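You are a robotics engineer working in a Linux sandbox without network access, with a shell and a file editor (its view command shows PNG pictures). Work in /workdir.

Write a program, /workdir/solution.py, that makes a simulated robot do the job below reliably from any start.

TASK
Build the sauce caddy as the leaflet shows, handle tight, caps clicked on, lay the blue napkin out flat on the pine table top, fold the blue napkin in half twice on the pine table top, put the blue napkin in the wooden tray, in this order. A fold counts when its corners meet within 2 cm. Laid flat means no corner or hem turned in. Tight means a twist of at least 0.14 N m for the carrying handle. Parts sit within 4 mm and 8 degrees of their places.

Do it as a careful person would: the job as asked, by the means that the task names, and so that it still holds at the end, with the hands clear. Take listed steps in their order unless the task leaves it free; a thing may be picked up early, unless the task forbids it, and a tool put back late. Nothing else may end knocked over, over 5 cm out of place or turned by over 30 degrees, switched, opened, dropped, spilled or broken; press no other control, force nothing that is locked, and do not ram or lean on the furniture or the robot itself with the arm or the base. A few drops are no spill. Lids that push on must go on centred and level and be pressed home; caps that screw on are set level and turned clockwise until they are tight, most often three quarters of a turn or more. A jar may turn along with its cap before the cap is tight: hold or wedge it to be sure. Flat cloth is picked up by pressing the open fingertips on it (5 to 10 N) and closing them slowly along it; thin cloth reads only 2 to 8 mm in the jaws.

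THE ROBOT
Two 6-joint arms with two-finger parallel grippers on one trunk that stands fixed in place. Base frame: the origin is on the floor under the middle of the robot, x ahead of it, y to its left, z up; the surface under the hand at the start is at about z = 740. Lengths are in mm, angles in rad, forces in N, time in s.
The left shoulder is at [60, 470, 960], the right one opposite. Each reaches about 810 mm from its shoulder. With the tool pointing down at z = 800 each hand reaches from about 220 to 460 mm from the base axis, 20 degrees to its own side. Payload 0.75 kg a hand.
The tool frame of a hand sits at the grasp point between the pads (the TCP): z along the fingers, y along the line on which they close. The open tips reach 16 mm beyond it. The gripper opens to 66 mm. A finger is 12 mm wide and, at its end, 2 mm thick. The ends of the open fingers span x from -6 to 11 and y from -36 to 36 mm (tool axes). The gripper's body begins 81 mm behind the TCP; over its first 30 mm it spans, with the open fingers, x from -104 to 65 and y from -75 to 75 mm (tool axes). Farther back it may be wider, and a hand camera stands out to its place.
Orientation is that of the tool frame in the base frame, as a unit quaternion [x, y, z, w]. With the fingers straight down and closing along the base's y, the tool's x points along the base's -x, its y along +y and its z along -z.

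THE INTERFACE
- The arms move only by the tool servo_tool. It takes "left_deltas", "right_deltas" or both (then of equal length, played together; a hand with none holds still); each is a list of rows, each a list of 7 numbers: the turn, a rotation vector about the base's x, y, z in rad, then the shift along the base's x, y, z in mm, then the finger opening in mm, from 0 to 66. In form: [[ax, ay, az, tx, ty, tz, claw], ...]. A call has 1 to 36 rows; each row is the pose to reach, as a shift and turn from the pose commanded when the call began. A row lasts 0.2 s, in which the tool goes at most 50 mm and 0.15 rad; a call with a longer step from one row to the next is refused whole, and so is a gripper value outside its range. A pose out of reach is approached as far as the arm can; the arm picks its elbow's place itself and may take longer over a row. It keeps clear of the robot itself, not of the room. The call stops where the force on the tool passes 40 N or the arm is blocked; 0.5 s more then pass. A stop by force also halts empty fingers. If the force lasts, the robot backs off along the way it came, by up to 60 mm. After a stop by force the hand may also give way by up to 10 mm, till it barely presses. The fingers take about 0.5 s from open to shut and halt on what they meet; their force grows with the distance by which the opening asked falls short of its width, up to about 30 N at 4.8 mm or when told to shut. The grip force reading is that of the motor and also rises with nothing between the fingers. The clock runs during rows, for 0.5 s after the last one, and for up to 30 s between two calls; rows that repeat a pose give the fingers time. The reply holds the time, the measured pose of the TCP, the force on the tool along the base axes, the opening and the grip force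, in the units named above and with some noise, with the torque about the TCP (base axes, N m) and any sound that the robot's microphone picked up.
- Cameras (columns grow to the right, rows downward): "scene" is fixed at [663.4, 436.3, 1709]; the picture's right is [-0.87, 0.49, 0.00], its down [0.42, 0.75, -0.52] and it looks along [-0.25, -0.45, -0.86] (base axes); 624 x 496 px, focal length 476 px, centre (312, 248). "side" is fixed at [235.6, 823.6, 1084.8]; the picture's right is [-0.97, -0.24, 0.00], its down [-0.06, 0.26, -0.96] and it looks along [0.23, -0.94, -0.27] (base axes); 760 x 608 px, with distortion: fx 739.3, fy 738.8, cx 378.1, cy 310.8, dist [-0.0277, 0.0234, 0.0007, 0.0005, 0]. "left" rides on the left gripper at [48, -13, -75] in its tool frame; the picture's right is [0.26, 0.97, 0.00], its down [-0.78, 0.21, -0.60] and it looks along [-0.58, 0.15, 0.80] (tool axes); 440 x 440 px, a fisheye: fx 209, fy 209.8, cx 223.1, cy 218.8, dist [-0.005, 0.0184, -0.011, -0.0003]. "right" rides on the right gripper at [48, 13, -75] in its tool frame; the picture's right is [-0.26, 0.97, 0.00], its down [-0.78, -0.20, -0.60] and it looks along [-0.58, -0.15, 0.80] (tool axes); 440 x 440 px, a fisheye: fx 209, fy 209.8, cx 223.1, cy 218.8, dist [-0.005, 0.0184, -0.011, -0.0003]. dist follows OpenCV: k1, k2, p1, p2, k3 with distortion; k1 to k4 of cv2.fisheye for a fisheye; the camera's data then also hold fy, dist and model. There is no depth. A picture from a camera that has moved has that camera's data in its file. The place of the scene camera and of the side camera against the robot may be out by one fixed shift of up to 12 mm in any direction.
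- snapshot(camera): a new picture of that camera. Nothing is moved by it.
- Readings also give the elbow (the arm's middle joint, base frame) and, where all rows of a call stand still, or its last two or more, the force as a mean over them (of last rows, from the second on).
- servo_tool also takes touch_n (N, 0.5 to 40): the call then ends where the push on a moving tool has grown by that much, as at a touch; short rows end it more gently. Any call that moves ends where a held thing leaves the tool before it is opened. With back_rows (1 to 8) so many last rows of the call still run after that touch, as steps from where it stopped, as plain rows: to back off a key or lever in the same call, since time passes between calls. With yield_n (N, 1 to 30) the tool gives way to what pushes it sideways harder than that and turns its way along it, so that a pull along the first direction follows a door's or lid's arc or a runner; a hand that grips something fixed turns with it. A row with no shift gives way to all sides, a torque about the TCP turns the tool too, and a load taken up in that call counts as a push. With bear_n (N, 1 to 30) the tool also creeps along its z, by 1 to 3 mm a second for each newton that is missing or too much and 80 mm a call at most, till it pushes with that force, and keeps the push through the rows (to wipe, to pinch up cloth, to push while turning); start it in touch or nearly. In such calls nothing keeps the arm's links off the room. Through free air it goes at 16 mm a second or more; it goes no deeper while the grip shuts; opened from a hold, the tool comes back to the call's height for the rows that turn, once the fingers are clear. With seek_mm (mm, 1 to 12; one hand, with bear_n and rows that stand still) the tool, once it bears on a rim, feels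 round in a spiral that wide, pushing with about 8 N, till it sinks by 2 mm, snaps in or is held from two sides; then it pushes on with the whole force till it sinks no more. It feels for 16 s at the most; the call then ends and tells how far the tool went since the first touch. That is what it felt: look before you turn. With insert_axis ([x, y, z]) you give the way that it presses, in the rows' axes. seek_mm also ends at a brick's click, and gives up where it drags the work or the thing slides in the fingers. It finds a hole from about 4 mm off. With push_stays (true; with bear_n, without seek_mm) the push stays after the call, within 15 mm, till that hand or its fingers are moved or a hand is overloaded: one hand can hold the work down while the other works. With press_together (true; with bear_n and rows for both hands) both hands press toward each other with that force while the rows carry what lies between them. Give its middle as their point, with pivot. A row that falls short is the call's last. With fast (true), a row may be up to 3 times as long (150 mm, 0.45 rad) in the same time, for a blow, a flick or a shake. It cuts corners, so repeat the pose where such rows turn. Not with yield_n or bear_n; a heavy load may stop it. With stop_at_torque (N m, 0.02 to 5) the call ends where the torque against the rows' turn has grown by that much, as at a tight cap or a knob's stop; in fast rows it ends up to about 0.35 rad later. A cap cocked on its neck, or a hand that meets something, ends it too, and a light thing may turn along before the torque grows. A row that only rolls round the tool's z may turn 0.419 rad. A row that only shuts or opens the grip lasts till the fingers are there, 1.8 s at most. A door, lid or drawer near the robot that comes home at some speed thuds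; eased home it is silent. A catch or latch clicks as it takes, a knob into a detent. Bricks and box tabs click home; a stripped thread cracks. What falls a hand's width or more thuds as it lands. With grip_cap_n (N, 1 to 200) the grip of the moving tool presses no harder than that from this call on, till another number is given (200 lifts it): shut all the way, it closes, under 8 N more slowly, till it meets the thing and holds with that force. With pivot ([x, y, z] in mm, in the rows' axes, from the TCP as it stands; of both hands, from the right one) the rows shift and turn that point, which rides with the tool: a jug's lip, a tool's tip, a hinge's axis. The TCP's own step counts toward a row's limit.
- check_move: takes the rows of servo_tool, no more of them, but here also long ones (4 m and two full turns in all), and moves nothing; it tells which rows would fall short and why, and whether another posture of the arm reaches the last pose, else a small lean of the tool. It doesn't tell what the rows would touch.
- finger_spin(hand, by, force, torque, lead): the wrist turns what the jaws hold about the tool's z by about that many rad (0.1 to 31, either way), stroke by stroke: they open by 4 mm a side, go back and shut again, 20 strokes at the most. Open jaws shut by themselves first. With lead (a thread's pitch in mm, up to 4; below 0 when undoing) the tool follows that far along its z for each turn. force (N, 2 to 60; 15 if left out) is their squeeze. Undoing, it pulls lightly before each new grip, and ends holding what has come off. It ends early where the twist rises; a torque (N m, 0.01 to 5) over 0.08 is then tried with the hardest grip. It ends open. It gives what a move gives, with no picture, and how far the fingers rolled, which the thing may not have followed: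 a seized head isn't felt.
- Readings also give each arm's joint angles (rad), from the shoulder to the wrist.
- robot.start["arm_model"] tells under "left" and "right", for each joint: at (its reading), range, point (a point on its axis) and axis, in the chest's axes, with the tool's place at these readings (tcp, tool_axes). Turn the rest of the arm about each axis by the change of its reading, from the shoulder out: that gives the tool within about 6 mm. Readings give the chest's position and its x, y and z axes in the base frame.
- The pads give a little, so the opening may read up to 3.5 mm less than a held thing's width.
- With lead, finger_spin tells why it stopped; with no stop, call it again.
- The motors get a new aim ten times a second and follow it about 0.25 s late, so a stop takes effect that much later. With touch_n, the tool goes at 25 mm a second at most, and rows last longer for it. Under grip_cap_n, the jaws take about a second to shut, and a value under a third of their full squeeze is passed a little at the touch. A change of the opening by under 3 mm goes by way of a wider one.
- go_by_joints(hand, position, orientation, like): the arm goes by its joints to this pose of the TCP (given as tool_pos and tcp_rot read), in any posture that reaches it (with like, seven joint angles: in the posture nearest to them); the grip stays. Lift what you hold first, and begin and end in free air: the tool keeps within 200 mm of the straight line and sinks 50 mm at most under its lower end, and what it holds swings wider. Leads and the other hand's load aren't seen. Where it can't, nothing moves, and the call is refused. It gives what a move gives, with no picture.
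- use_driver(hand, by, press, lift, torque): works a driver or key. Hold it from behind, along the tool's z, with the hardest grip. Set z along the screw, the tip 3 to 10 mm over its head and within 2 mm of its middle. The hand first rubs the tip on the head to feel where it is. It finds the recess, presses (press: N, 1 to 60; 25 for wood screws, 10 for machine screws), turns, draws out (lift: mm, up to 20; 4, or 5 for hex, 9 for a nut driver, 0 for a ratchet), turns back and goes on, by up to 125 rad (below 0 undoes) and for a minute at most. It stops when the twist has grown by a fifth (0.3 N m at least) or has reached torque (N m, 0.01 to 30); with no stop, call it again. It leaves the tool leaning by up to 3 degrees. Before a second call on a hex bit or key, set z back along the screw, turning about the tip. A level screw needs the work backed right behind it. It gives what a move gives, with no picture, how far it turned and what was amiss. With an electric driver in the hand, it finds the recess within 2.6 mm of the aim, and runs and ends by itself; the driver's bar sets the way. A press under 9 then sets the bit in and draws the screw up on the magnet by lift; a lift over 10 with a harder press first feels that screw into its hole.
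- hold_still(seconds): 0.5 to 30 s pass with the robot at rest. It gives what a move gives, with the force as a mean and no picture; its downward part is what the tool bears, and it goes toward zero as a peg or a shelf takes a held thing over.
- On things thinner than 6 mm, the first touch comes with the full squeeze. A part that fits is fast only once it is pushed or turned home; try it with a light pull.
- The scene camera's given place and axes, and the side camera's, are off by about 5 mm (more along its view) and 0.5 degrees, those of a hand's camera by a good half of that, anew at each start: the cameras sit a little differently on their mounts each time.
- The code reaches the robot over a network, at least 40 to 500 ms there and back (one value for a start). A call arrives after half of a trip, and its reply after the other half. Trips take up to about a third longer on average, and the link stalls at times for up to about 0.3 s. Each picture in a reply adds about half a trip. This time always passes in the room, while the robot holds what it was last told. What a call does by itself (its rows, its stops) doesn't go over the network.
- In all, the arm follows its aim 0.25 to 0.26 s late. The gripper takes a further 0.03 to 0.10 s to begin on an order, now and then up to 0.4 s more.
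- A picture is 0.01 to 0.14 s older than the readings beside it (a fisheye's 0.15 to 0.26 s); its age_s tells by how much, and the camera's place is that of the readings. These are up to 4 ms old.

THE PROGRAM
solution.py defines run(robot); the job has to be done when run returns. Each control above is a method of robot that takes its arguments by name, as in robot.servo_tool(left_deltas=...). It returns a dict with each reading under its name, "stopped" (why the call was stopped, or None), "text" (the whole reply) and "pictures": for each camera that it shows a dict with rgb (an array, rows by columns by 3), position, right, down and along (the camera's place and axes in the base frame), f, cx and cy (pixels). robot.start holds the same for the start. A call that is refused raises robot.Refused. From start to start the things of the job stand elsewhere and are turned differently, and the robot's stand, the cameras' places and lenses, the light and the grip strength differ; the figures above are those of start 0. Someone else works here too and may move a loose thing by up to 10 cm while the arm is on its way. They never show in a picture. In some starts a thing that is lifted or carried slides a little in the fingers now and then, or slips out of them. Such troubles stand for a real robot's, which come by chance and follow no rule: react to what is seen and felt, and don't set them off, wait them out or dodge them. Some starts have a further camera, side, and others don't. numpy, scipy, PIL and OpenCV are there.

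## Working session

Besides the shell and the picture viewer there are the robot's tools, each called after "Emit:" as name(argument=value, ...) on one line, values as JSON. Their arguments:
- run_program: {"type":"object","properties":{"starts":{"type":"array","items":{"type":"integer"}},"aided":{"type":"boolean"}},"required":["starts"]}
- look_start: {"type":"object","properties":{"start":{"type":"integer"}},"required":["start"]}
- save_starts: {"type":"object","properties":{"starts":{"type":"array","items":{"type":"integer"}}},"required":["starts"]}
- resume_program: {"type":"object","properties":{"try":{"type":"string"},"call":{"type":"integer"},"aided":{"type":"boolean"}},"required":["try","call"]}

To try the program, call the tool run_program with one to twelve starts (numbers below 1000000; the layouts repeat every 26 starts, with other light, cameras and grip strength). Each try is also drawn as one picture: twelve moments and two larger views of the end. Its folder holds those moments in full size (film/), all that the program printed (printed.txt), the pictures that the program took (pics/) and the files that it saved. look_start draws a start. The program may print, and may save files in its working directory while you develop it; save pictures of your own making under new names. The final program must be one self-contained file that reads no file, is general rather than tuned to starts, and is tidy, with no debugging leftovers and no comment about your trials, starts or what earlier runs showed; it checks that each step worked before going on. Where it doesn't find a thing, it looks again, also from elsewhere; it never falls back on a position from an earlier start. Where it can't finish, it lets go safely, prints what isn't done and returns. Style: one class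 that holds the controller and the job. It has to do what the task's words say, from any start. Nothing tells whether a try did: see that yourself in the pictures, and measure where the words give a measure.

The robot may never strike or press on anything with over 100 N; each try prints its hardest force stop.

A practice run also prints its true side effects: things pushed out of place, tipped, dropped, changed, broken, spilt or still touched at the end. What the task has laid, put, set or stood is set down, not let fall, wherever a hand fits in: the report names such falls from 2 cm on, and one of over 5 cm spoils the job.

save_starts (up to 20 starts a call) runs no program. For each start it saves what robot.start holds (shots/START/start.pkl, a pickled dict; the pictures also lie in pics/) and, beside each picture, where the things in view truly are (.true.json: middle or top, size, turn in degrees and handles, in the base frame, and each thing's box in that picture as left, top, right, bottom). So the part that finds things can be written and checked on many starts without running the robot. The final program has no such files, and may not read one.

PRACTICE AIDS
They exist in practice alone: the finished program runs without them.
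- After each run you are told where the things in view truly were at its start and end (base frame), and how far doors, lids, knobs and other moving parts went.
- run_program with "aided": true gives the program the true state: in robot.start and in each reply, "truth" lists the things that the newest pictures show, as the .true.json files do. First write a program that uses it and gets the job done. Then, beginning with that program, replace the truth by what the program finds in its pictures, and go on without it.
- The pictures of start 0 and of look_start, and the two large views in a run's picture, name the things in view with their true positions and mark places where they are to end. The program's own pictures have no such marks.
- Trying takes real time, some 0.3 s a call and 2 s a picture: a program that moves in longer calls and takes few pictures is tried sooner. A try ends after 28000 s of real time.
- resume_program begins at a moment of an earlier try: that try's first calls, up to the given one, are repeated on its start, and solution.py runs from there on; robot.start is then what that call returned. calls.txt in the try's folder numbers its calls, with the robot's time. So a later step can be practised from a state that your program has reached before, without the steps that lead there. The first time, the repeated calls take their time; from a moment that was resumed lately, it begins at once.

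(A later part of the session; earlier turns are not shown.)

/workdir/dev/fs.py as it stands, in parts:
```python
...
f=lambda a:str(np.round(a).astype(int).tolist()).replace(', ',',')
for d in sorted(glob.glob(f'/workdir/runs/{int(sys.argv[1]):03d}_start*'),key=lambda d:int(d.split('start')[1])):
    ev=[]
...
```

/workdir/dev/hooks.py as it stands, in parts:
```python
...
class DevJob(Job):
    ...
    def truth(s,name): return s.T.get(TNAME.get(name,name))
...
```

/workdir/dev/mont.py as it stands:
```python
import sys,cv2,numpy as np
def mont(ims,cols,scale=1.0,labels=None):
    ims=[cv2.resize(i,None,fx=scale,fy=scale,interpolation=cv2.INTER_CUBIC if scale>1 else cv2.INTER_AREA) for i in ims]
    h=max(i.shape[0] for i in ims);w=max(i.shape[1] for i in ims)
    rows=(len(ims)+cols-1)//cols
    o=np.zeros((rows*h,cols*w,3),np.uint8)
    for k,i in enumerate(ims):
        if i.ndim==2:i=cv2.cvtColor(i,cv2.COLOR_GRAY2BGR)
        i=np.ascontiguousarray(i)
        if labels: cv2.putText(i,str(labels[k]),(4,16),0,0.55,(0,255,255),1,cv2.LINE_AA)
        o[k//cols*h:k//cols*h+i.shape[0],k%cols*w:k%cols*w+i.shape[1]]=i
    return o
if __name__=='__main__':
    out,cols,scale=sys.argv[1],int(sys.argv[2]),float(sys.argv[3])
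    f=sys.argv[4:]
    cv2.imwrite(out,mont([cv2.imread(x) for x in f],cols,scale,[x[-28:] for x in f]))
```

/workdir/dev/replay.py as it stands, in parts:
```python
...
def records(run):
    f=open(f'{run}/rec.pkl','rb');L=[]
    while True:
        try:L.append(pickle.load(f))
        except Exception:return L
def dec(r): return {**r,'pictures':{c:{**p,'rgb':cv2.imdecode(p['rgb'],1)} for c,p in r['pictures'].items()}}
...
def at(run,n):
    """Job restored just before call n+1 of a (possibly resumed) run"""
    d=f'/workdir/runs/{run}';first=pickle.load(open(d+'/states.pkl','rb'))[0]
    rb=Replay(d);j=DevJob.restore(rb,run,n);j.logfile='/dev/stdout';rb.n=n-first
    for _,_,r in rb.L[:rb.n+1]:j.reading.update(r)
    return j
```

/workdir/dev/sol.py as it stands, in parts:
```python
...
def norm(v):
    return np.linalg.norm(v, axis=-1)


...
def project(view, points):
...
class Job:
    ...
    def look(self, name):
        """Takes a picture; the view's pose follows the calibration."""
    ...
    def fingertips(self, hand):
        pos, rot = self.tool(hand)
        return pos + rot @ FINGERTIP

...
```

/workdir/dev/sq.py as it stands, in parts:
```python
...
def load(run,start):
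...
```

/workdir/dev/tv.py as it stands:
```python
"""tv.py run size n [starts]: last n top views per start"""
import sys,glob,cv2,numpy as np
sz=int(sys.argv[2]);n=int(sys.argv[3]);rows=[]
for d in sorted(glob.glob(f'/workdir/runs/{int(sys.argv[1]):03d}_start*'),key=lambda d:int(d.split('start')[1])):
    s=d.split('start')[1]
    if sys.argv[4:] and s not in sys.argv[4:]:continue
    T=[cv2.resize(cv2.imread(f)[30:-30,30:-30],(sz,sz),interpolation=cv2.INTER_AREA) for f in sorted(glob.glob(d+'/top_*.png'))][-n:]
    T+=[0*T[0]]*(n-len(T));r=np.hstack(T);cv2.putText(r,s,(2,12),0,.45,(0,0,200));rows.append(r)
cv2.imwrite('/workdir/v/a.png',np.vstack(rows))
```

```bash
cd /workdir/dev; cat wrap.py; for s in 86 164 268 60; do echo == $s; grep -h "FLAW\|PAIR\|STOP\|Trouble\|Error" ../runs/088_start$s/log.txt | sed "s/, /,/g; s/  */ /g" | cut -c1-110; done
```

```text
import pickle, traceback, time as _time
cv2.setNumThreads(1)
class Recorder:
    def __init__(s,rb):
        s.rb=rb;s.start=rb.start;s.Refused=rb.Refused;s.f=open('rec.pkl','wb');s.n=0;s.put('start',{},rb.start)
    def put(s,name,k,r):
        r=dict(r);r['pictures']={c:{**p,'rgb':cv2.imencode('.png',p['rgb'])[1]} for c,p in r.get('pictures',{}).items()}
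        pickle.dump((name,k,r),s.f);s.f.flush()
    def __getattr__(s,name):
        def f(**k):
            r=getattr(s.rb,name)(**k);s.n+=1;s.put(name,k,r);return r
        return f
exec(open('/workdir/dev/hooks.py').read())
def run(robot):
    m=__import__('re').match(r'#resume (\S+) (\d+)',BODY)
    job=DevJob.restore(Recorder(robot),m[1],int(m[2])) if m else DevJob(Recorder(robot));t0=_time.time()
    try: exec(open('/workdir/dev/cx.py').read()+BODY,{**globals(),'job':job})
    except Exception:
        job.say(traceback.format_exc());print(traceback.format_exc().splitlines()[-1])
    job.keep();job.say('END real',round(_time.time()-t0),'cpu',round(_time.process_time()))
== 86
45 t109 < servo_tool {'touch_n': 9} STOP ["stopped in row 4 (right hand): the force on the tool changed by as 
63 t146 < servo_tool {'touch_n': 9} STOP ["stopped in row 5 (right hand): the force on the tool changed by as 
72 t164 FLAW 218.39638432993587 [202. 71. 144. 128.]
92 t217 FLAW 190.5324507051012 [219. 98. 257. 111.]
92 t217 PAIR 0.12 [[359.0,89.0],[339.0,-147.0]] 0.8672558456413262
112 t273 FLAW 199.80875432868902 [307. 180. 184. 89.]
112 t273 PAIR 0.46 [[328.0,-5.0],[374.0,-173.0]] 1.535069502865453
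142 t347 FLAW 169.07938803534125 [227. 120. 233. 267.]
142 t347 PAIR 1.2 [[501.0,-61.0],[321.0,140.0]] 1.5469523284280446
159 t386 < servo_tool {} STOP ['stopped in row 5 (right hand): the held thing left the tool']
162 t396 < servo_tool {} STOP ['stopped in row 14 (left hand): the force on the tool passed its limit at 40 N 
171 t407 FLAW 236.4038959995338 [200. 53. 138. 153.]
191 t465 FLAW 231.5193903670899 [288. 125. 304. 57.]
191 t465 PAIR 1.05 [[355.0,72.0],[388.0,-187.0]] 0.8710956428048096
220 t535 FLAW 161.4255036529173 [310. 324. 128. 347.]
220 t535 PAIR 1.85 [[280.0,-195.0],[505.0,-44.0]] 5.3201127267475
KeyError: 'time'
== 164
45 t94 < servo_tool {'touch_n': 9} STOP ["stopped in row 4 (right hand): the force on the tool changed by as m
61 t124 < servo_tool {'touch_n': 9} STOP ["stopped in row 4 (right hand): the force on the tool changed by as 
70 t140 FLAW 184.84861098269516 [189. 104. 126. 117.]
90 t182 FLAW 235.3710123120373 [303. 54. 255. 151.]
90 t182 PAIR 0.76 [[328.0,91.0],[346.0,-143.0]] 1.1033147143408444
123 t258 FLAW 232.9013230595504 [ 56. 318. 372. 150.]
123 t258 PAIR 1.43 [[485.0,0.0],[326.0,147.0]] 4.350683800232514
159 t327 FLAW 101.07594202666823 [304. 188. 286. 306.]
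159 t327 PAIR 2.54 [[302.0,-77.0],[579.0,-153.0]] 1.3185415999161783
185 t385 FLAW 20.686082046747515 [268. 285. 294. 286.]
197 t402 FLAW 22.83204285100601 [266. 284. 292. 287.]
197 t402 PAIR 2.53 [[282.0,-165.0],[571.0,-144.0]] 6.264865338959183
218 t434 FLAW 17.60340335833003 [280. 286. 280. 281.]
230 t452 FLAW 17.40337210662321 [283. 281. 289. 288.]
230 t452 PAIR 2.38 [[560.0,-174.0],[550.0,108.0]] 1.1267933143550772
274 t532 FLAW 41.89125489765277 [289. 247. 286. 285.]
274 t532 PAIR 1.72 [[330.0,136.0],[303.0,-133.0]] 1.171644133128769
KeyError: 'time'
== 268
45 t98 < servo_tool {'touch_n': 9} STOP ["stopped in row 4 (right hand): the force on the tool changed by as m
62 t130 < servo_tool {'touch_n': 9} STOP ["stopped in row 4 (right hand): the force on the tool changed by as 
71 t146 FLAW 212.08491608207572 [206. 77. 133. 129.]
91 t190 FLAW 205.5375541537623 [227. 83. 254. 95.]
91 t190 PAIR 0.67 [[350.0,90.0],[332.0,-125.0]] 0.9635018723312714
106 t224 < servo_tool {} STOP ['stopped in row 13 (left hand): the arm was blocked (hand on the other arm)']
116 t239 FLAW 207.05047985102158 [131. 82. 131. 133.]
139 t285 FLAW 235.2879163202627 [152. 187. 217. 54.]
139 t285 PAIR 0.01 [[356.0,77.0],[365.0,-146.0]] 0.6461639312330252
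159 t338 FLAW 159.31694473556615 [202. 144. 157. 130.]
159 t338 PAIR 0.83 [[355.0,104.0],[361.0,-123.0]] 0.5657864572082754
185 t405 FLAW 160.4172121371791 [317. 199. 154. 129.]
185 t405 PAIR 1.19 [[399.0,48.0],[561.0,-169.0]] 0.7131596658174668
209 t460 FLAW 16.824446561707703 [272. 283. 294. 286.]
221 t479 FLAW 18.845972006053103 [270. 282. 293. 287.]
221 t479 PAIR 2.39 [[545.0,-159.0],[561.0,108.0]] 1.3584296744743147
246 t528 FLAW 10.354320350363897 [286. 288. 288. 284.]
KeyError: 'time'
== 60
45 t101 < servo_tool {'touch_n': 9} STOP ["stopped in row 4 (right hand): the force on the tool changed by as 
72 t152 FLAW 222.5472275287274 [211. 66. 145. 134.]
92 t198 FLAW 197.10624188232043 [214. 99. 180. 92.]
92 t198 PAIR 0.57 [[298.0,2.0],[374.0,-157.0]] 1.471745773970633
117 t262 FLAW 140.80324283350745 [265. 155. 278. 148.]
117 t262 PAIR 2.15 [[408.0,-163.0],[464.0,89.0]] 1.1813469140501436
158 t343 FLAW 26.236079886526436 [291. 293. 273. 268.]
172 t365 FLAW 19.461901381471964 [294. 289. 272. 278.]
172 t365 PAIR 1.81 [[586.0,128.0],[315.0,128.0]] 4.9861699869343505
195 t421 FLAW 23.86446180143269 [274. 290. 297. 274.]
207 t440 FLAW 22.41861090963654 [269. 291. 296. 277.]
207 t440 PAIR 2.14 [[567.0,-150.0],[570.0,113.0]] 1.6046371613658936
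258 t539 FLAW 20.517227949330714 [287. 277. 290. 279.]
KeyError: 'time'
```

```bash
cd /workdir/dev; python3 tv.py 88 150 9; python3 -c "
import cv2;print(cv2.imread('../v/a.png').shape)"
```

```text
(1800, 1350, 3)
```

View /workdir/v/a.png

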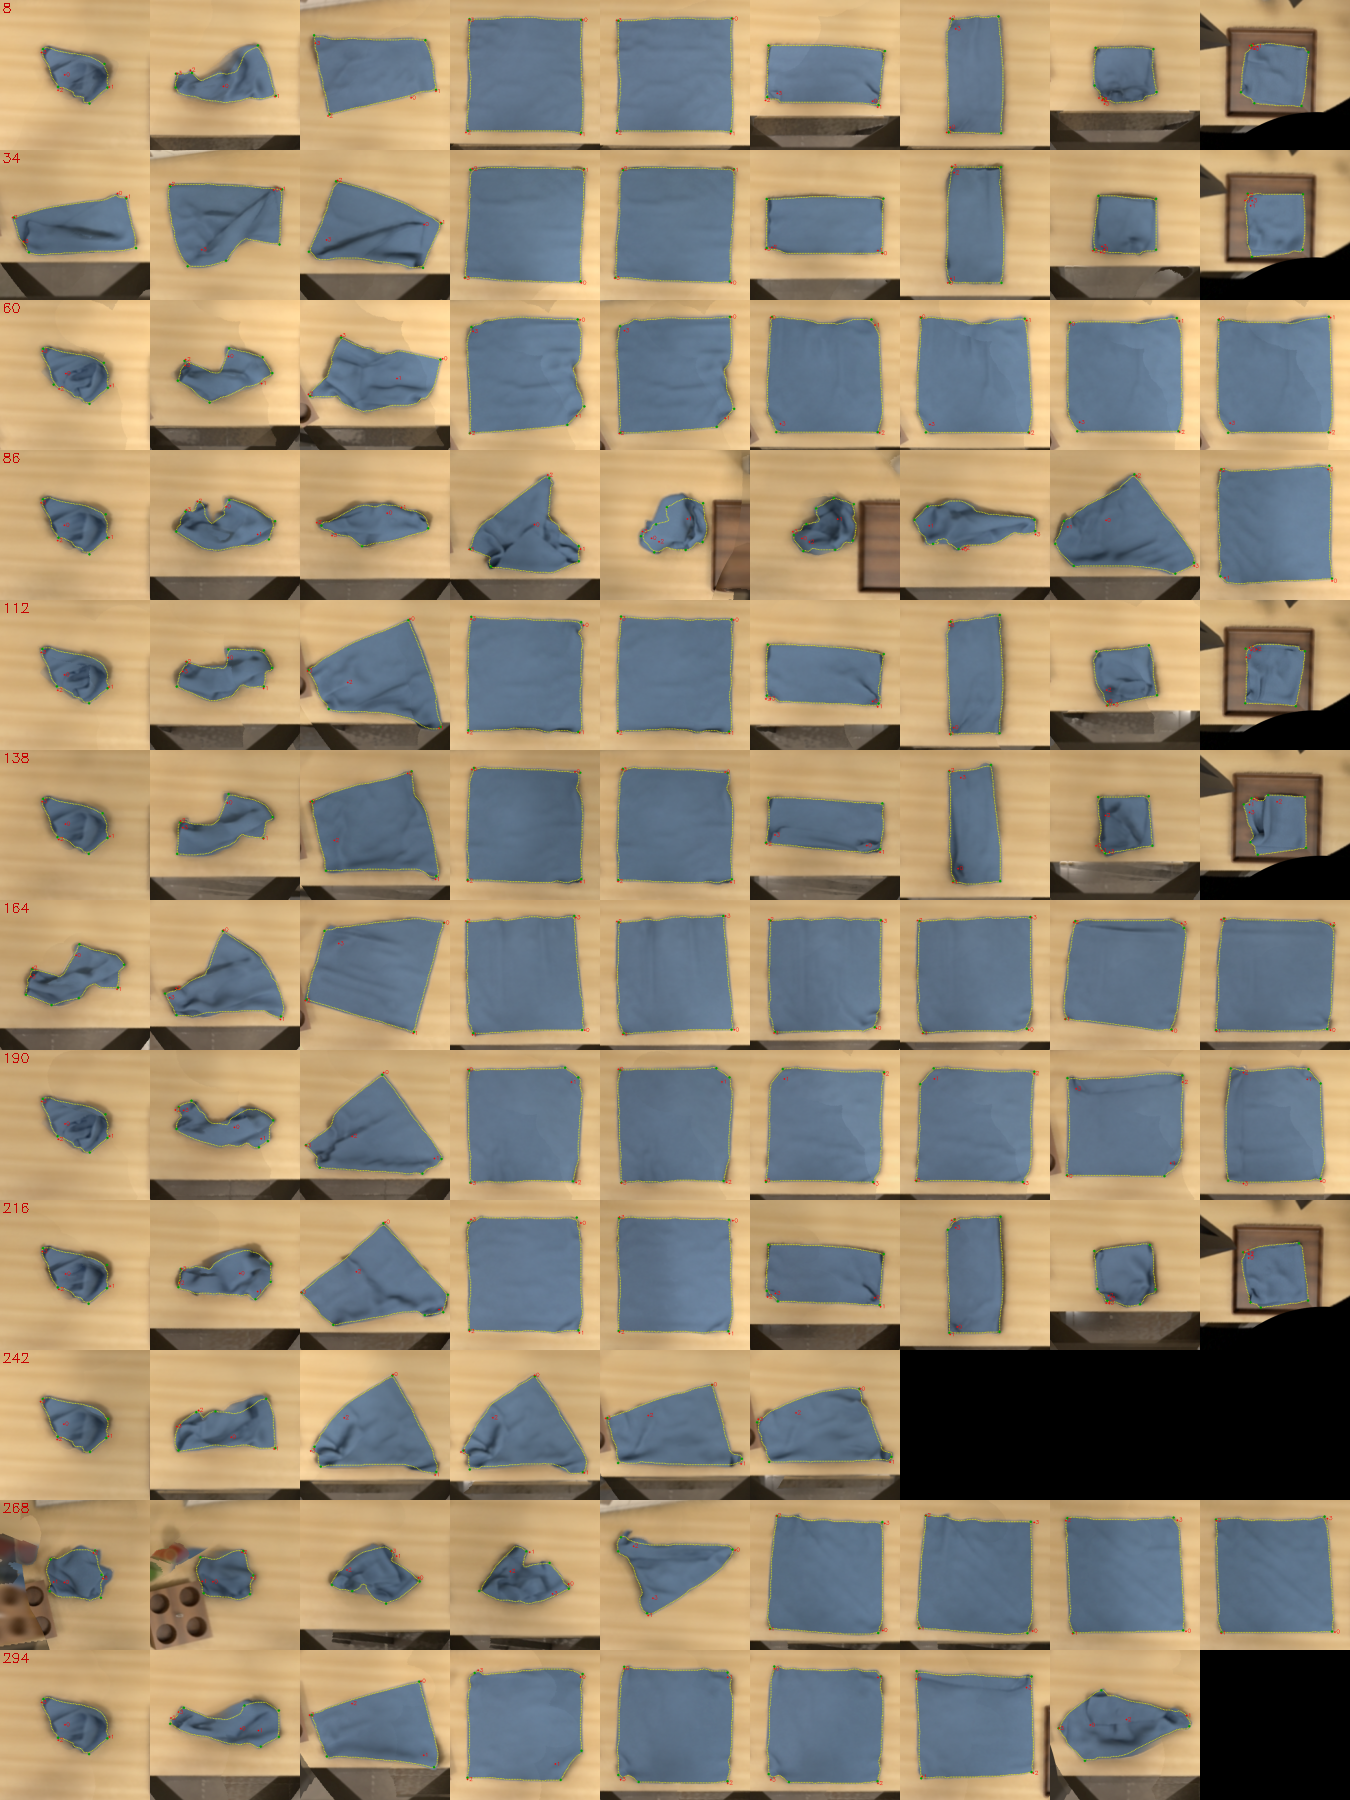

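```bash
cd /workdir/dev; python3 fs.py 88; cat hooks.py | head -80; cat fv.py; cat clv.py
```

```text
== 8
  flat z[0,6,0,0] s[295,292,289,286]
  fold_across A @161 down [[18,-30,4],[32,13,1]] open [[16,-31,0],[34,17,15]] off [[18,-30,13],[15,13,9]] fl11
  fold_along A @197 swivelled [35,18] view [34,18] held [17,18]/252 up [16,16] down [14,16]/38 open [35,15] pressed [29,14] off [29,14]/30 view [29,14] fl24
  tray @248 held [27,15]/29 rim [22,14] mid [24,12] down [15,13]/20 laid [16,13]/22 tray [16,13]
== 34
  flat z[3,0,0,0] s[296,287,283,279]
  fold_across B @221 down [[17,-28,8],[20,22,6]] open [[5,-17,14],[8,12,8]] off [[5,-16,17],[8,11,8]] fl14
  fold_along B @257 swivelled [23,16] view [24,16] held [31,17]/265 up [34,18] down [33,16]/42 open [32,14] pressed [28,14] off [31,14]/31 view [31,14] fl16
  tray @307 held [28,15]/30 rim [28,15] mid [22,18] down [22,19]/30 laid [23,19]/28 tray [23,19]
== 112
  flat z[0,11,3,8] s[287,288,284,290]
  fold_across A @158 down [[13,-23,15],[23,16,-5]] open [[6,-14,11],[27,23,16]] off [[0,-11,9],[14,13,13]] fl10
  fold_along A @194 swivelled [12,23] view [12,23] held [18,23]/245 up [19,21] down [19,24]/56 open [50,14] pressed [41,14] off [41,14]/42 view [41,14] fl20
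  tray @242 held [42,14]/42 rim [42,13] mid [34,12] down [34,13]/34 laid [34,12]/34 tray [34,12]
== 138
  flat z[0,14,0,0] s[262,281,287,284]
  fold_across B @154 down [[14,-24,6],[12,37,1]] open [[12,-25,14],[30,39,16]] off [[23,-21,3],[17,34,22]] fl26
  fold_along B @193 swivelled [35,44] view [34,43] held [39,43]/274 up [141,43] down [104,17]/113 open [102,25] pressed [95,23] off [95,21]/95 view [95,21] fl21
  tray @244 held [95,21]/95 rim [76,23] mid [72,21] down [74,22]/74 laid [75,22]/75 tray [75,22]
== 216
  flat z[0,0,0,1] s[288,287,279,292]
  fold_across A @164 down [[14,-28,7],[31,19,7]] open [[10,-22,13],[35,20,6]] off [[9,-20,15],[23,15,23]] fl19
  fold_along A @200 swivelled [27,35] view [26,35] held [26,35]/250 up [25,34] down [25,29]/44 open [37,18] pressed [13,9] off [10,8]/34 view [10,8] fl24
  tray @249 held [13,6]/35 rim [14,6] mid [26,10] down [19,10]/19 laid [19,10]/19 tray [19,10]
np.set_printoptions(precision=2,suppress=True,linewidth=200)
TNAME={'caddy':'sauce caddy','salt':'salt shaker','handle':'carrying handle','tray':'wooden tray','table':'pine table top','leaflet':'leaflet',**{f'{c} bottle':f'{c} squeeze bottle' for c in SAUCES},**{f'{c} cap':f'{c} nozzle cap' for c in SAUCES}}
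class DevJob(Job):
    logfile='log.txt'
    def __init__(s,robot):
        s.T={t['name']:t for t in robot.start.get('truth',[])};s.views=[]
        super().__init__(robot)
    def say(s,*a):
        with open(s.logfile,'a') as f: print('%d t%.0f'%(s.robot.n,s.reading['t']),*a,file=f)
    def dump(s):
        return {k:v for k,v in vars(s).items() if k not in('robot','reading','views','things','arms','logfile') and not callable(v)}|dict(
          things={n:{k:(v.name if k=='base' and v else v) for k,v in vars(t).items() if k not in('pose','unknowns')} for n,t in s.things.items()},
          arms={h:{k:(v.name if k=='load' and v else v) for k,v in vars(a).items()} for h,a in s.arms.items()})
    @classmethod
    def restore(c,robot,run,n):
        f=open(f'/workdir/runs/{run}/states.pkl','rb')
        while True:
            m,d=pickle.load(f)
            if m==n:break
        s=c.__new__(c);s.robot=robot;robot.n=n;s.reading=dict(robot.start);vars(s).update(d)
        s.things={k:Record(**{'fall':0.,**t}) for k,t in d['things'].items()};s.arms={h:Record(**a) for h,a in d['arms'].items()}
        for t in s.things.values():t.base=s.things.get(t.base)
        for a in s.arms.values():a.load=s.things.get(a.load)
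        return s
    def keep(s):
        if s.logfile=='log.txt':
            with open('states.pkl','ab') as f:pickle.dump((s.robot.n,s.dump()),f)
    def call(s,control,**k):
        s.keep()
        r=super().call(control,**k)
        s.T.update({t['name']:t for t in r.get('truth',[])})
        x=[l.replace('; the commanded pose is now the measured one','')[:150] for l in r['text'].split('\n') if l and not l.startswith(('left_','right_','chest','t:','stops so far','left joints','right joints'))]
        if control!='snapshot' and (x or r['stopped']): s.say('  <',control,{a:b for a,b in k.items() if 'deltas' not in a and a!='insert_axis'},'STOP' if r['stopped'] else '',x)
        return r
    def truth(s,name): return s.T.get(TNAME.get(name,name))
    def tr(s,name):
        t=s.truth(name)
        return t and '[T %s z%s tilt %s yaw %s]'%(t['centre'][:2],t['foot_top_z'],t.get('tilt'),t['yaw'])
    def measure(s,views,thing,*a,**k):
        p=thing.pos;r=super().measure(views,thing,*a,**k)
        if len(views)<6 and k.get('reaches')!=(12,7,4,2) and not(len(a)>2 and a[2][0]==5):s.say('  measure',thing.name,thing.pos.round(1),'d',(thing.pos-p).round(1),'axis',np.degrees(thing.rot[:2,2]).round(1),'share %.2f'%r,s.tr(thing.name) or '')
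        return r
    def settle(s,hand,pose,*a,**k):
        n=s.robot.n;r=super().settle(hand,pose,*a,**k);p,R=s.tool(hand)
        s.say('  settle',s.robot.n-n,(p-pose[0]).round(1),np.degrees(turn_vector(R@pose[1].T)).round(1));return r
    def press(s,hand,*a,**k):
        p=s.tool(hand)[0];r=super().press(hand,*a,**k);L=s.arms[hand].load
        s.say('  press',a,k,'moved',(s.tool(hand)[0]-p).round(1),'F',s.reading[hand+'_ft_force'],'gap',s.gap(hand),'load-seat',(L.pos-s.seat(L)[0]).round(1) if L is not None and L.base is not None else '');return r
def _short(x):
    if isinstance(x,Record):return getattr(x,'name','rec')
    if isinstance(x,np.ndarray):return str(x.round(1).tolist()) if x.size<13 and x.shape!=(3,3) else 'arr'
    if isinstance(x,(list,tuple)):return '('+','.join(map(_short,x[:6]))+')'
    if isinstance(x,dict):return '{'+','.join(f'{k}:{_short(v)}' for k,v in x.items())+'}'
    if isinstance(x,float):return '%.2f'%x
    return getattr(x,'__name__',str(x))
def _trace(name):
    import functools
    def f(s,*a,**k):
        s.say('>',name,_short(a));r=getattr(Job,name)(s,*a,**k)
        if r is not None:s.say('=',name,_short(r),'gaps',s.gap('left'),s.gap('right'))
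        return r
    if hasattr(Job,name):setattr(DevJob,name,functools.wraps(getattr(Job,name))(f))
for _n in open('/workdir/dev/traced.txt').read().split():_trace(_n)
def pairs(t):
    C=np.array(t['own_corners']);return [(f'{a}{b}',int(round(norm(C[a]-C[b])))) for a in range(4) for b in range(a) if norm(C[a]-C[b])<70]
def _draw(s,tag,vs,o,marks=()):
    t=s.truth('blue napkin');c=np.array([420.,0,TABLE+2]) if o is None else (o.min(0)+o.max(0))/2
    s.say('NAP',tag,*([np.array(t['own_corners']).astype(int).tolist(),'open',round(100*t.get('lies_open',0)),t.get('top_z'),pairs(t)] if t else []))
    P=grid(c,220,220,1).reshape(441,441,3).transpose(1,0,2)[::-1,::-1]
    acc=0;W=0
    for v in vs:
        px=project(v,P);w=(sample(v.free,px)*(sample(np.maximum(v.maps['cloth'],v.maps['bare']),px)+.01)*v.focal[0]/norm(P-v.pos)*abs(unit(P-v.pos)[...,2]))**8+1e-25
        acc=acc+w[...,None]*sample(v.smooth,px)/s.cameras[v.name].pine*(200,160,105);W=W+w[...,None]
    im=np.ascontiguousarray((255*np.clip(acc/W,0,1)**.8).astype(np.uint8)[...,::-1])
    uv=lambda p:(220-(np.asarray(p,float)-c)[...,1::-1])
    if o is not None:
        dots(im,uv(o[::4]),1,(0,255,255),4)
        K=corners_of(o);s.say('   area %.0f'%area(o)**.5,[(*k.pos[:2].astype(int).tolist(),int(np.degrees(k.angle)),int(k.blunt)) for k in K])
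        for k in K:dots(im,uv(k.pos),1,(0,160,0),20)
    if t:
"""fv.py run size cols start:from:to ... : zoomed side/scene pictures at HANG moments"""
from replay import *
import re
ims=[];sz=int(sys.argv[2]);cols=int(sys.argv[3])
for a in sys.argv[4:]:
    s,lo,hi=(a.split(':')+[0,9999])[:3] if ':' not in a else a.split(':')
    d=f'/workdir/runs/{int(sys.argv[1]):03d}_start{s}';L=records(d);first=pickle.load(open(d+'/states.pkl','rb'))[0]
    for l in open(d+'/log.txt'):
        if (m:=re.search(r'^(\d+) .*HANG (\w+) (\[\[.*?\]\])',l)) and int(lo)<=int(m[1])<=int(hi) and m[2] not in os.environ.get('SKIP','').split():
            p=list(dec(L[int(m[1])-first][2])['pictures'].values())[0];C=np.array(eval(m[3]),float)
            c=(C.min(0)+C.max(0))/2;c[2]=min(max(c[2],760),1000);c[0]=max(c[0],335) if c[1]>-230 else c[0];v=c-p['position'];z=v@p['along']
            u=np.array([p['cx'],p['cy']])+p['f']*np.array([v@p['right'],v@p['down']])/z;k=sz/(float(os.environ.get('MM',330))*p['f']/z)
            im=cv2.warpAffine(p['rgb'][...,::-1],np.array([[k,0,sz/2-k*u[0]],[0,k,sz*.3-k*u[1]]]),(sz,int(sz*.6)),flags=cv2.INTER_CUBIC)
            cv2.putText(im,f'{s}:{m[1]} {m[2]}',(2,11),0,.4,(0,0,255));ims.append(im)
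ims+=[0*ims[0]]*(-len(ims)%cols)
cv2.imwrite('/workdir/v/a.png',np.vstack([np.hstack(ims[i:i+cols]) for i in range(0,len(ims),cols)]))
from replay import *
import re
ims=[]
for d in sorted(glob.glob('/workdir/runs/080_start*')):
    L=records(d)
    ns=[int(l.split()[0]) for l in open(d+'/log.txt') if 'CLOSE' in l]
    for n in ns[1:]:
        j=at(d.split('/')[-1],n-1);j.logfile='/dev/null';v=j.look('right');C=np.array(j.truth('blue napkin')['own_corners'],float)
        p=list(dec(L[n][2])['pictures'].values())[0];uv=project(v,C);c=np.median(uv,0)+(0,22);k=4.5
        M=np.array([[-k,0,300+k*c[0]],[0,-k,190+k*c[1]]])
        im=cv2.warpAffine(p['rgb'][...,::-1],M,(600,380),flags=cv2.INTER_CUBIC)
        im=np.clip((im.astype(float)-(70,40,10))*3,0,255).astype(np.uint8)
        for u in uv:cv2.circle(im,(M@[*u,1]).astype(int).tolist(),3,(0,0,255),-1)
        cv2.putText(im,d.split('start')[1]+':'+str(n)+' cam '+str((v.pos-C.mean(0)).round()),(5,20),0,.6,(0,0,255));ims.append(im)
ims=ims[:9]
cv2.imwrite('/workdir/v/a.png',np.vstack([np.hstack(ims[i:i+3]) for i in range(0,len(ims),3)]))
```

```bash
cd /workdir/dev; for s in 8 34 112; do echo == $s; awk '/STEP fold_across/{p=1} /STEP fold_along/{p=0} p' ../runs/088_start$s/log.txt | grep "HANG\|LANDED\|SHUT\|AIM\|measure" | sed "s/, /,/g; s/  */ /g" | cut -c1-220; done
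```

```text
== 8
164 t342 AIM left [-0.7 3.1 0. ] -1.7 dip 0.02 40.0 15.0
165 t342 AIM right [ 1.9 -6.8 0. ] -6.2 dip 0.02 40.0 15.0
170 t349 LANDED {'left': [2.0,-0.6,0.6,0.02],'right': [0.7,1.1,0.9,0.02]}
171 t352 SHUT {'left': [-3.6,-11.7,1.1,0.057],'right': [-6.7,11.8,1.1,0.059]}
173 t354 HANG held [[542,-148,752],[281,-169,747],[281,121,741],[543,96,746]] [] tips [541. 99. 750.] [ 544. -149. 754.] span 248.5 Fy -3.1 1.8 g 1.9 2.1
175 t359 HANG up [[415,-149,848],[280,-168,747],[280,121,741],[418,89,846]] [] tips [418. 96. 850.] [ 417. -151. 849.] span 246.3 Fy -2.7 2.2 g 1.9 2.1
178 t359 measure corner [284.5 122.3 742. ] d [4.4 9.2 0. ] axis [-0. 0.] share 0.84 
178 t359 measure corner [ 282.9 -174. 742. ] d [ 2.7 -1.3 0. ] axis [ 0. -0.] share 0.89 
181 t366 HANG down [[298,-151,749],[266,-164,748],[281,122,741],[299,92,745]] [('10',35),('32',35)] tips [302. 100. 748.] [ 302. -154. 749.] span 253.7 Fy -0.6 1.0 g 1.8 2.1
183 t369 HANG open [[300,-148,761],[266,-165,746],[285,117,744],[301,86,744]] [('10',41),('32',35)] tips [294. 106. 743.] [ 293. -161. 743.] span 267.0 Fy -2.9 2.6 g 29.6 30.2
186 t372 HANG pressed [[280,-151,755],[265,-165,747],[282,120,741],[300,90,754]] [('10',22),('32',37)] tips [283. 118. 751.] [ 283. -169. 753.] span 286.4 Fy -1.7 1.8 g 29.6 30.2
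188 t375 HANG off [[280,-152,756],[265,-165,747],[282,120,741],[300,90,754]] [('10',22),('32',37)] tips [282. 120. 844.] [ 282. -170. 846.] span 289.9 Fy -1.1 0.4 g 29.6 30.2
192 t378 measure tray [ 379.8 -355.4 740. ] d [-0.4 -0. -0. ] axis [ 0. -0.] share 0.97 [T [377.0,-354.0] z[740.0,762.0] tilt 0 yaw -91.0]
== 34
224 t440 AIM left [-7.5 -1.4 0. ] 6.3 dip 0.02 33.0 11.5
225 t440 AIM right [-1.6 3.6 0. ] 3.7 dip 0.02 33.0 11.5
230 t449 LANDED {'left': [2.5,-0.8,1.7,0.017],'right': [5.9,3.7,3.0,0.02]}
231 t456 SHUT {'left': [-2.0,-9.3,1.8,0.048],'right': [2.6,12.7,3.4,0.046]}
233 t458 HANG held [[310,-165,744],[568,-149,749],[565,99,750],[319,131,741]] [] tips [566. 99. 752.] [ 569. -147. 750.] span 246.3 Fy -3.8 2.9 g 1.7 1.5
235 t463 HANG up [[307,-165,745],[440,-144,845],[445,103,847],[320,131,741]] [] tips [445. 104. 849.] [ 439. -143. 845.] span 246.8 Fy -2.7 1.9 g 1.7 1.5
238 t463 measure corner [321.1 134.2 742. ] d [12. 2.2 -0. ] axis [0. 0.] share 0.87 
238 t463 measure corner [ 306.6 -165.5 742. ] d [10.8 -9.4 0. ] axis [-0. 0.] share 0.88 
241 t471 HANG down [[305,-164,744],[325,-142,750],[335,106,749],[318,134,741]] [('10',30),('32',34)] tips [337. 109. 750.] [ 325. -142. 749.] span 250.6 Fy -1.1 0.9 g 2.0 1.5
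243 t474 HANG open [[307,-163,741],[315,-151,749],[323,116,755],[318,133,741]] [('10',16),('32',23)] tips [328. 115. 744.] [ 317. -147. 744.] span 262.7 Fy -2.3 0.6 g 30.1 29.6
246 t477 HANG pressed [[306,-163,741],[314,-152,749],[322,117,758],[317,133,741]] [('10',16),('32',24)] tips [322. 128. 754.] [ 307. -156. 752.] span 284.6 Fy -0.4 0.7 g 30.0 29.6
248 t480 HANG off [[306,-163,741],[314,-152,749],[322,117,758],[317,133,741]] [('10',16),('32',24)] tips [321. 130. 846.] [ 304. -157. 846.] span 288.1 Fy -0.7 -0.6 g 30.0 29.6
252 t483 measure tray [ 379.3 -354.1 740. ] d [ 0.2 -0. -0. ] axis [-0. 0.] share 0.89 [T [377.0,-354.0] z[740.0,762.0] tilt 0 yaw -91.0]
== 112
161 t365 AIM left [ 1.8 -2.7 0. ] 0.5 dip 0.02 40.0 15.0
162 t365 AIM right [ 2.6 -3.3 0. ] -4.2 dip 0.02 40.0 15.0
167 t374 LANDED {'left': [5.5,-4.5,1.3,0.024],'right': [0.8,2.2,1.7,0.021]}
168 t377 SHUT {'left': [-0.6,-12.8,1.9,0.05],'right': [-4.3,11.9,2.1,0.051]}
170 t378 HANG held [[556,-142,747],[303,-155,752],[307,128,744],[566,98,757]] [] tips [569. 96. 750.] [ 559. -142. 751.] span 238.7 Fy -4.5 3.0 g 2.0 1.6
172 t384 HANG up [[436,-139,847],[302,-155,752],[307,128,744],[437,99,853]] [] tips [438. 99. 844.] [ 438. -139. 850.] span 238.4 Fy -3.4 2.7 g 2.0 1.5
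175 t384 measure corner [306.7 130. 742. ] d [2.5 2.5 0. ] axis [0. 0.] share 0.69 
175 t384 measure corner [ 298.2 -162.8 742. ] d [-2.4 -4.2 0. ] axis [-0. 0.] share 0.80 
178 t393 HANG down [[314,-138,747],[291,-154,752],[308,128,743],[321,105,758]] [('10',28),('32',30)] tips [324. 107. 749.] [ 316. -139. 749.] span 246.3 Fy -0.7 -0.1 g 2.0 1.5
180 t396 HANG open [[316,-133,760],[289,-156,744],[310,126,743],[316,112,754]] [('10',39),('32',19)] tips [317. 113. 744.] [ 309. -146. 743.] span 258.4 Fy -3.7 1.5 g 29.4 29.7
183 t400 HANG pressed [[303,-143,760],[289,-156,747],[309,128,741],[307,118,744]] [('10',23),('32',11)] tips [307. 123. 751.] [ 299. -155. 752.] span 278.2 Fy -0.6 1.1 g 29.3 29.8
185 t403 HANG off [[303,-143,760],[289,-156,747],[309,128,741],[309,117,750]] [('10',23),('32',14)] tips [307. 123. 845.] [ 295. -158. 844.] span 281.3 Fy -1.3 0.3 g 29.3 29.8
189 t406 measure tray [ 380.6 -354.7 740. ] d [ 1.2 -0.1 -0. ] axis [-0. -0.] share 0.83 [T [377.0,-354.0] z[740.0,762.0] tilt 0 yaw -91.0]
```

```bash
cd /workdir/dev; sed -n 80,200p hooks.py; cat replay.py; cat > cl2.py <<'E'
"""cl2.py run [starts]: close-ups"""
from replay import *
import re
ims=[]
for d in sorted(glob.glob(f'/workdir/runs/{int(sys.argv[1]):03d}_start*'),key=lambda d:int(d.split('start')[1])):
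    if sys.argv[2:] and d.split('start')[1] not in sys.argv[2:]:continue
    ns=[(int(l.split()[0]),eval(l.split('CLOSE')[1])) for l in open(d+'/log.txt') if 'CLOSE' in l]
    if not ns:continue
    L=records(d);first=pickle.load(open(d+'/states.pkl','rb'))[0]
    for n1,hs in ns:
      for i,h in enumerate(hs):
        n=n1-len(hs)+1+i
        j=at(d.split('/')[-1],n-1);j.logfile='/dev/null';v=j.look(h);C=np.array(j.truth('blue napkin')['own_corners'],float)
        p=list(dec(L[n-first][2])['pictures'].values())[0];near=np.linalg.norm(C-j.fingertips(h),axis=1);C=C[near<near.min()+70];uv=project(v,C);c=np.mean(uv,0);k=4.
        M=np.array([[k,0,225-k*c[0]],[0,k,150-k*c[1]]])
        im=cv2.warpAffine(p['rgb'][...,::-1],M,(450,300),flags=cv2.INTER_CUBIC)
        m=np.median(im[100:150,200:250].reshape(-1,3),0)
        im=np.clip((im.astype(float)/m-.45)*280,0,255).astype(np.uint8)
        for u in uv:cv2.circle(im,(M@[*u,1]).astype(int).tolist(),3,(0,0,255),-1)
        cv2.putText(im,d.split('start')[1]+':'+str(n)+h+str((v.pos-C.mean(0)).round()),(5,20),0,.5,(0,0,255));ims.append(im)
ims+=[0*ims[0]]*(-len(ims)%3)
cv2.imwrite('/workdir/v/a.png',np.vstack([np.hstack(ims[i:i+3]) for i in range(0,len(ims),3)]))
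E
python3 cl2.py 88
```

```text
    if t:
        for i,p in enumerate(t['own_corners']):dots(im,uv(p),1,(0,0,255),14);cv2.putText(im,str(i),tuple((uv(p)+4).astype(int).tolist()),0,.45,(0,0,255))
    for m in marks:dots(im,uv(m),1,(255,255,255),24)
    cv2.putText(im,f'{s.robot.n} {tag} {c[:2].astype(int)}',(3,14),0,.5,(0,0,0))
    if s.logfile=='log.txt':cv2.imwrite('top_%04d.png'%s.robot.n,im)
    return im
DevJob.draw=_draw
def dots(im,uv,sc,col,r=7):
    for u in np.reshape(uv,(-1,2)):
        if np.abs(u).max()<2000:cv2.circle(im,tuple((((u+.5)*sc-.5)*8).astype(int).tolist()),r,col,-1,cv2.LINE_AA,3)
def _hang(s,tag):
    s.look('side' if 'side' in s.cameras else 'scene');t=s.truth('blue napkin')
    s.say('HANG',tag,*([np.array(t['own_corners']).astype(int).tolist(),pairs(t)] if t else []),'tips',s.fingertips('left').round(),s.fingertips('right').round(),'span %.1f'%norm(s.fingertips('left')-s.fingertips('right')),'Fy',s.reading['left_ft_force'][1],s.reading['right_ft_force'][1],'g',s.gap('left'),s.gap('right'))
DevJob.hang=_hang
import pickle,sys,os,glob,time
os.environ.setdefault('OMP_NUM_THREADS','1');os.environ.setdefault('OPENBLAS_NUM_THREADS','1')
from sol import *
import sol
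from mont import mont
cv2.setNumThreads(1)
exec(open('/workdir/dev/hooks.py').read())
def records(run):
    f=open(f'{run}/rec.pkl','rb');L=[]
    while True:
        try:L.append(pickle.load(f))
        except Exception:return L
def dec(r): return {**r,'pictures':{c:{**p,'rgb':cv2.imdecode(p['rgb'],1)} for c,p in r['pictures'].items()}}
class End(BaseException):pass
class Replay:
    class Refused(Exception):pass
    def __init__(s,run,stop=None): s.L=records(run);s.start=dec(s.L[0][2]);s.n=0;s.stop=stop
    def __getattr__(s,name):
        def f(**k):
            s.n+=1
            if s.n>=len(s.L) or s.L[s.n][0]!=name or (s.stop and s.n>s.stop): raise End(s.n,name)
            return dec(s.L[s.n][2])
        return f
def rundir(s,n=None): return sorted(glob.glob(f'/workdir/runs/{"%03d"%n if n else "*"}_start{s}'))[-1]
def mk(run,stop=None,log='/dev/null'):
    j=DevJob(Replay(run,stop));j.logfile=log;return j
COL=dict(red=(0,0,255),green=(0,255,0),yellow=(0,255,255),blue=(255,0,0),brown=(0,70,140),white=(255,255,255),dark=(120,0,120),pine=(90,110,110))
def paint(v): return np.clip(sum(v.maps[k][...,None]/255*np.array(c) for k,c in COL.items()),0,255).astype(np.uint8)
def dots(im,uv,sc,col,r=7):
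    for u in np.reshape(uv,(-1,2)):
        if np.abs(u).max()<2000:cv2.circle(im,tuple((((u+.5)*sc-.5)*8).astype(int).tolist()),r,col,-1,cv2.LINE_AA,3)
def show(v,things=(),sc=1,sight=(),mask=True):
    im=cv2.resize(v.smooth[...,::-1],None,fx=sc,fy=sc,interpolation=cv2.INTER_CUBIC)
    if mask:cv2.drawContours(im,cv2.findContours(cv2.resize(v.free,None,fx=sc,fy=sc,interpolation=0),cv2.RETR_LIST,1)[0],-1,(160,0,160),1)
    for t in things:
        if t.pos is None:continue
        P=template('leaflet')[0] if t.kind=='leaflet' else np.vstack([e[0] for e in outlines(t,(v.pos-t.pos)@t.rot)])
        dots(im,project(v,P@t.rot.T+t.pos),sc,(255,255,0))
    for s in sight:
        if s.view is v:dots(im,s.pixels,sc,(0,0,255))
    return im
def at(run,n):
    """Job restored just before call n+1 of a (possibly resumed) run"""
    d=f'/workdir/runs/{run}';first=pickle.load(open(d+'/states.pkl','rb'))[0]
    rb=Replay(d);j=DevJob.restore(rb,run,n);j.logfile='/dev/stdout';rb.n=n-first
    for _,_,r in rb.L[:rb.n+1]:j.reading.update(r)
    return j
```

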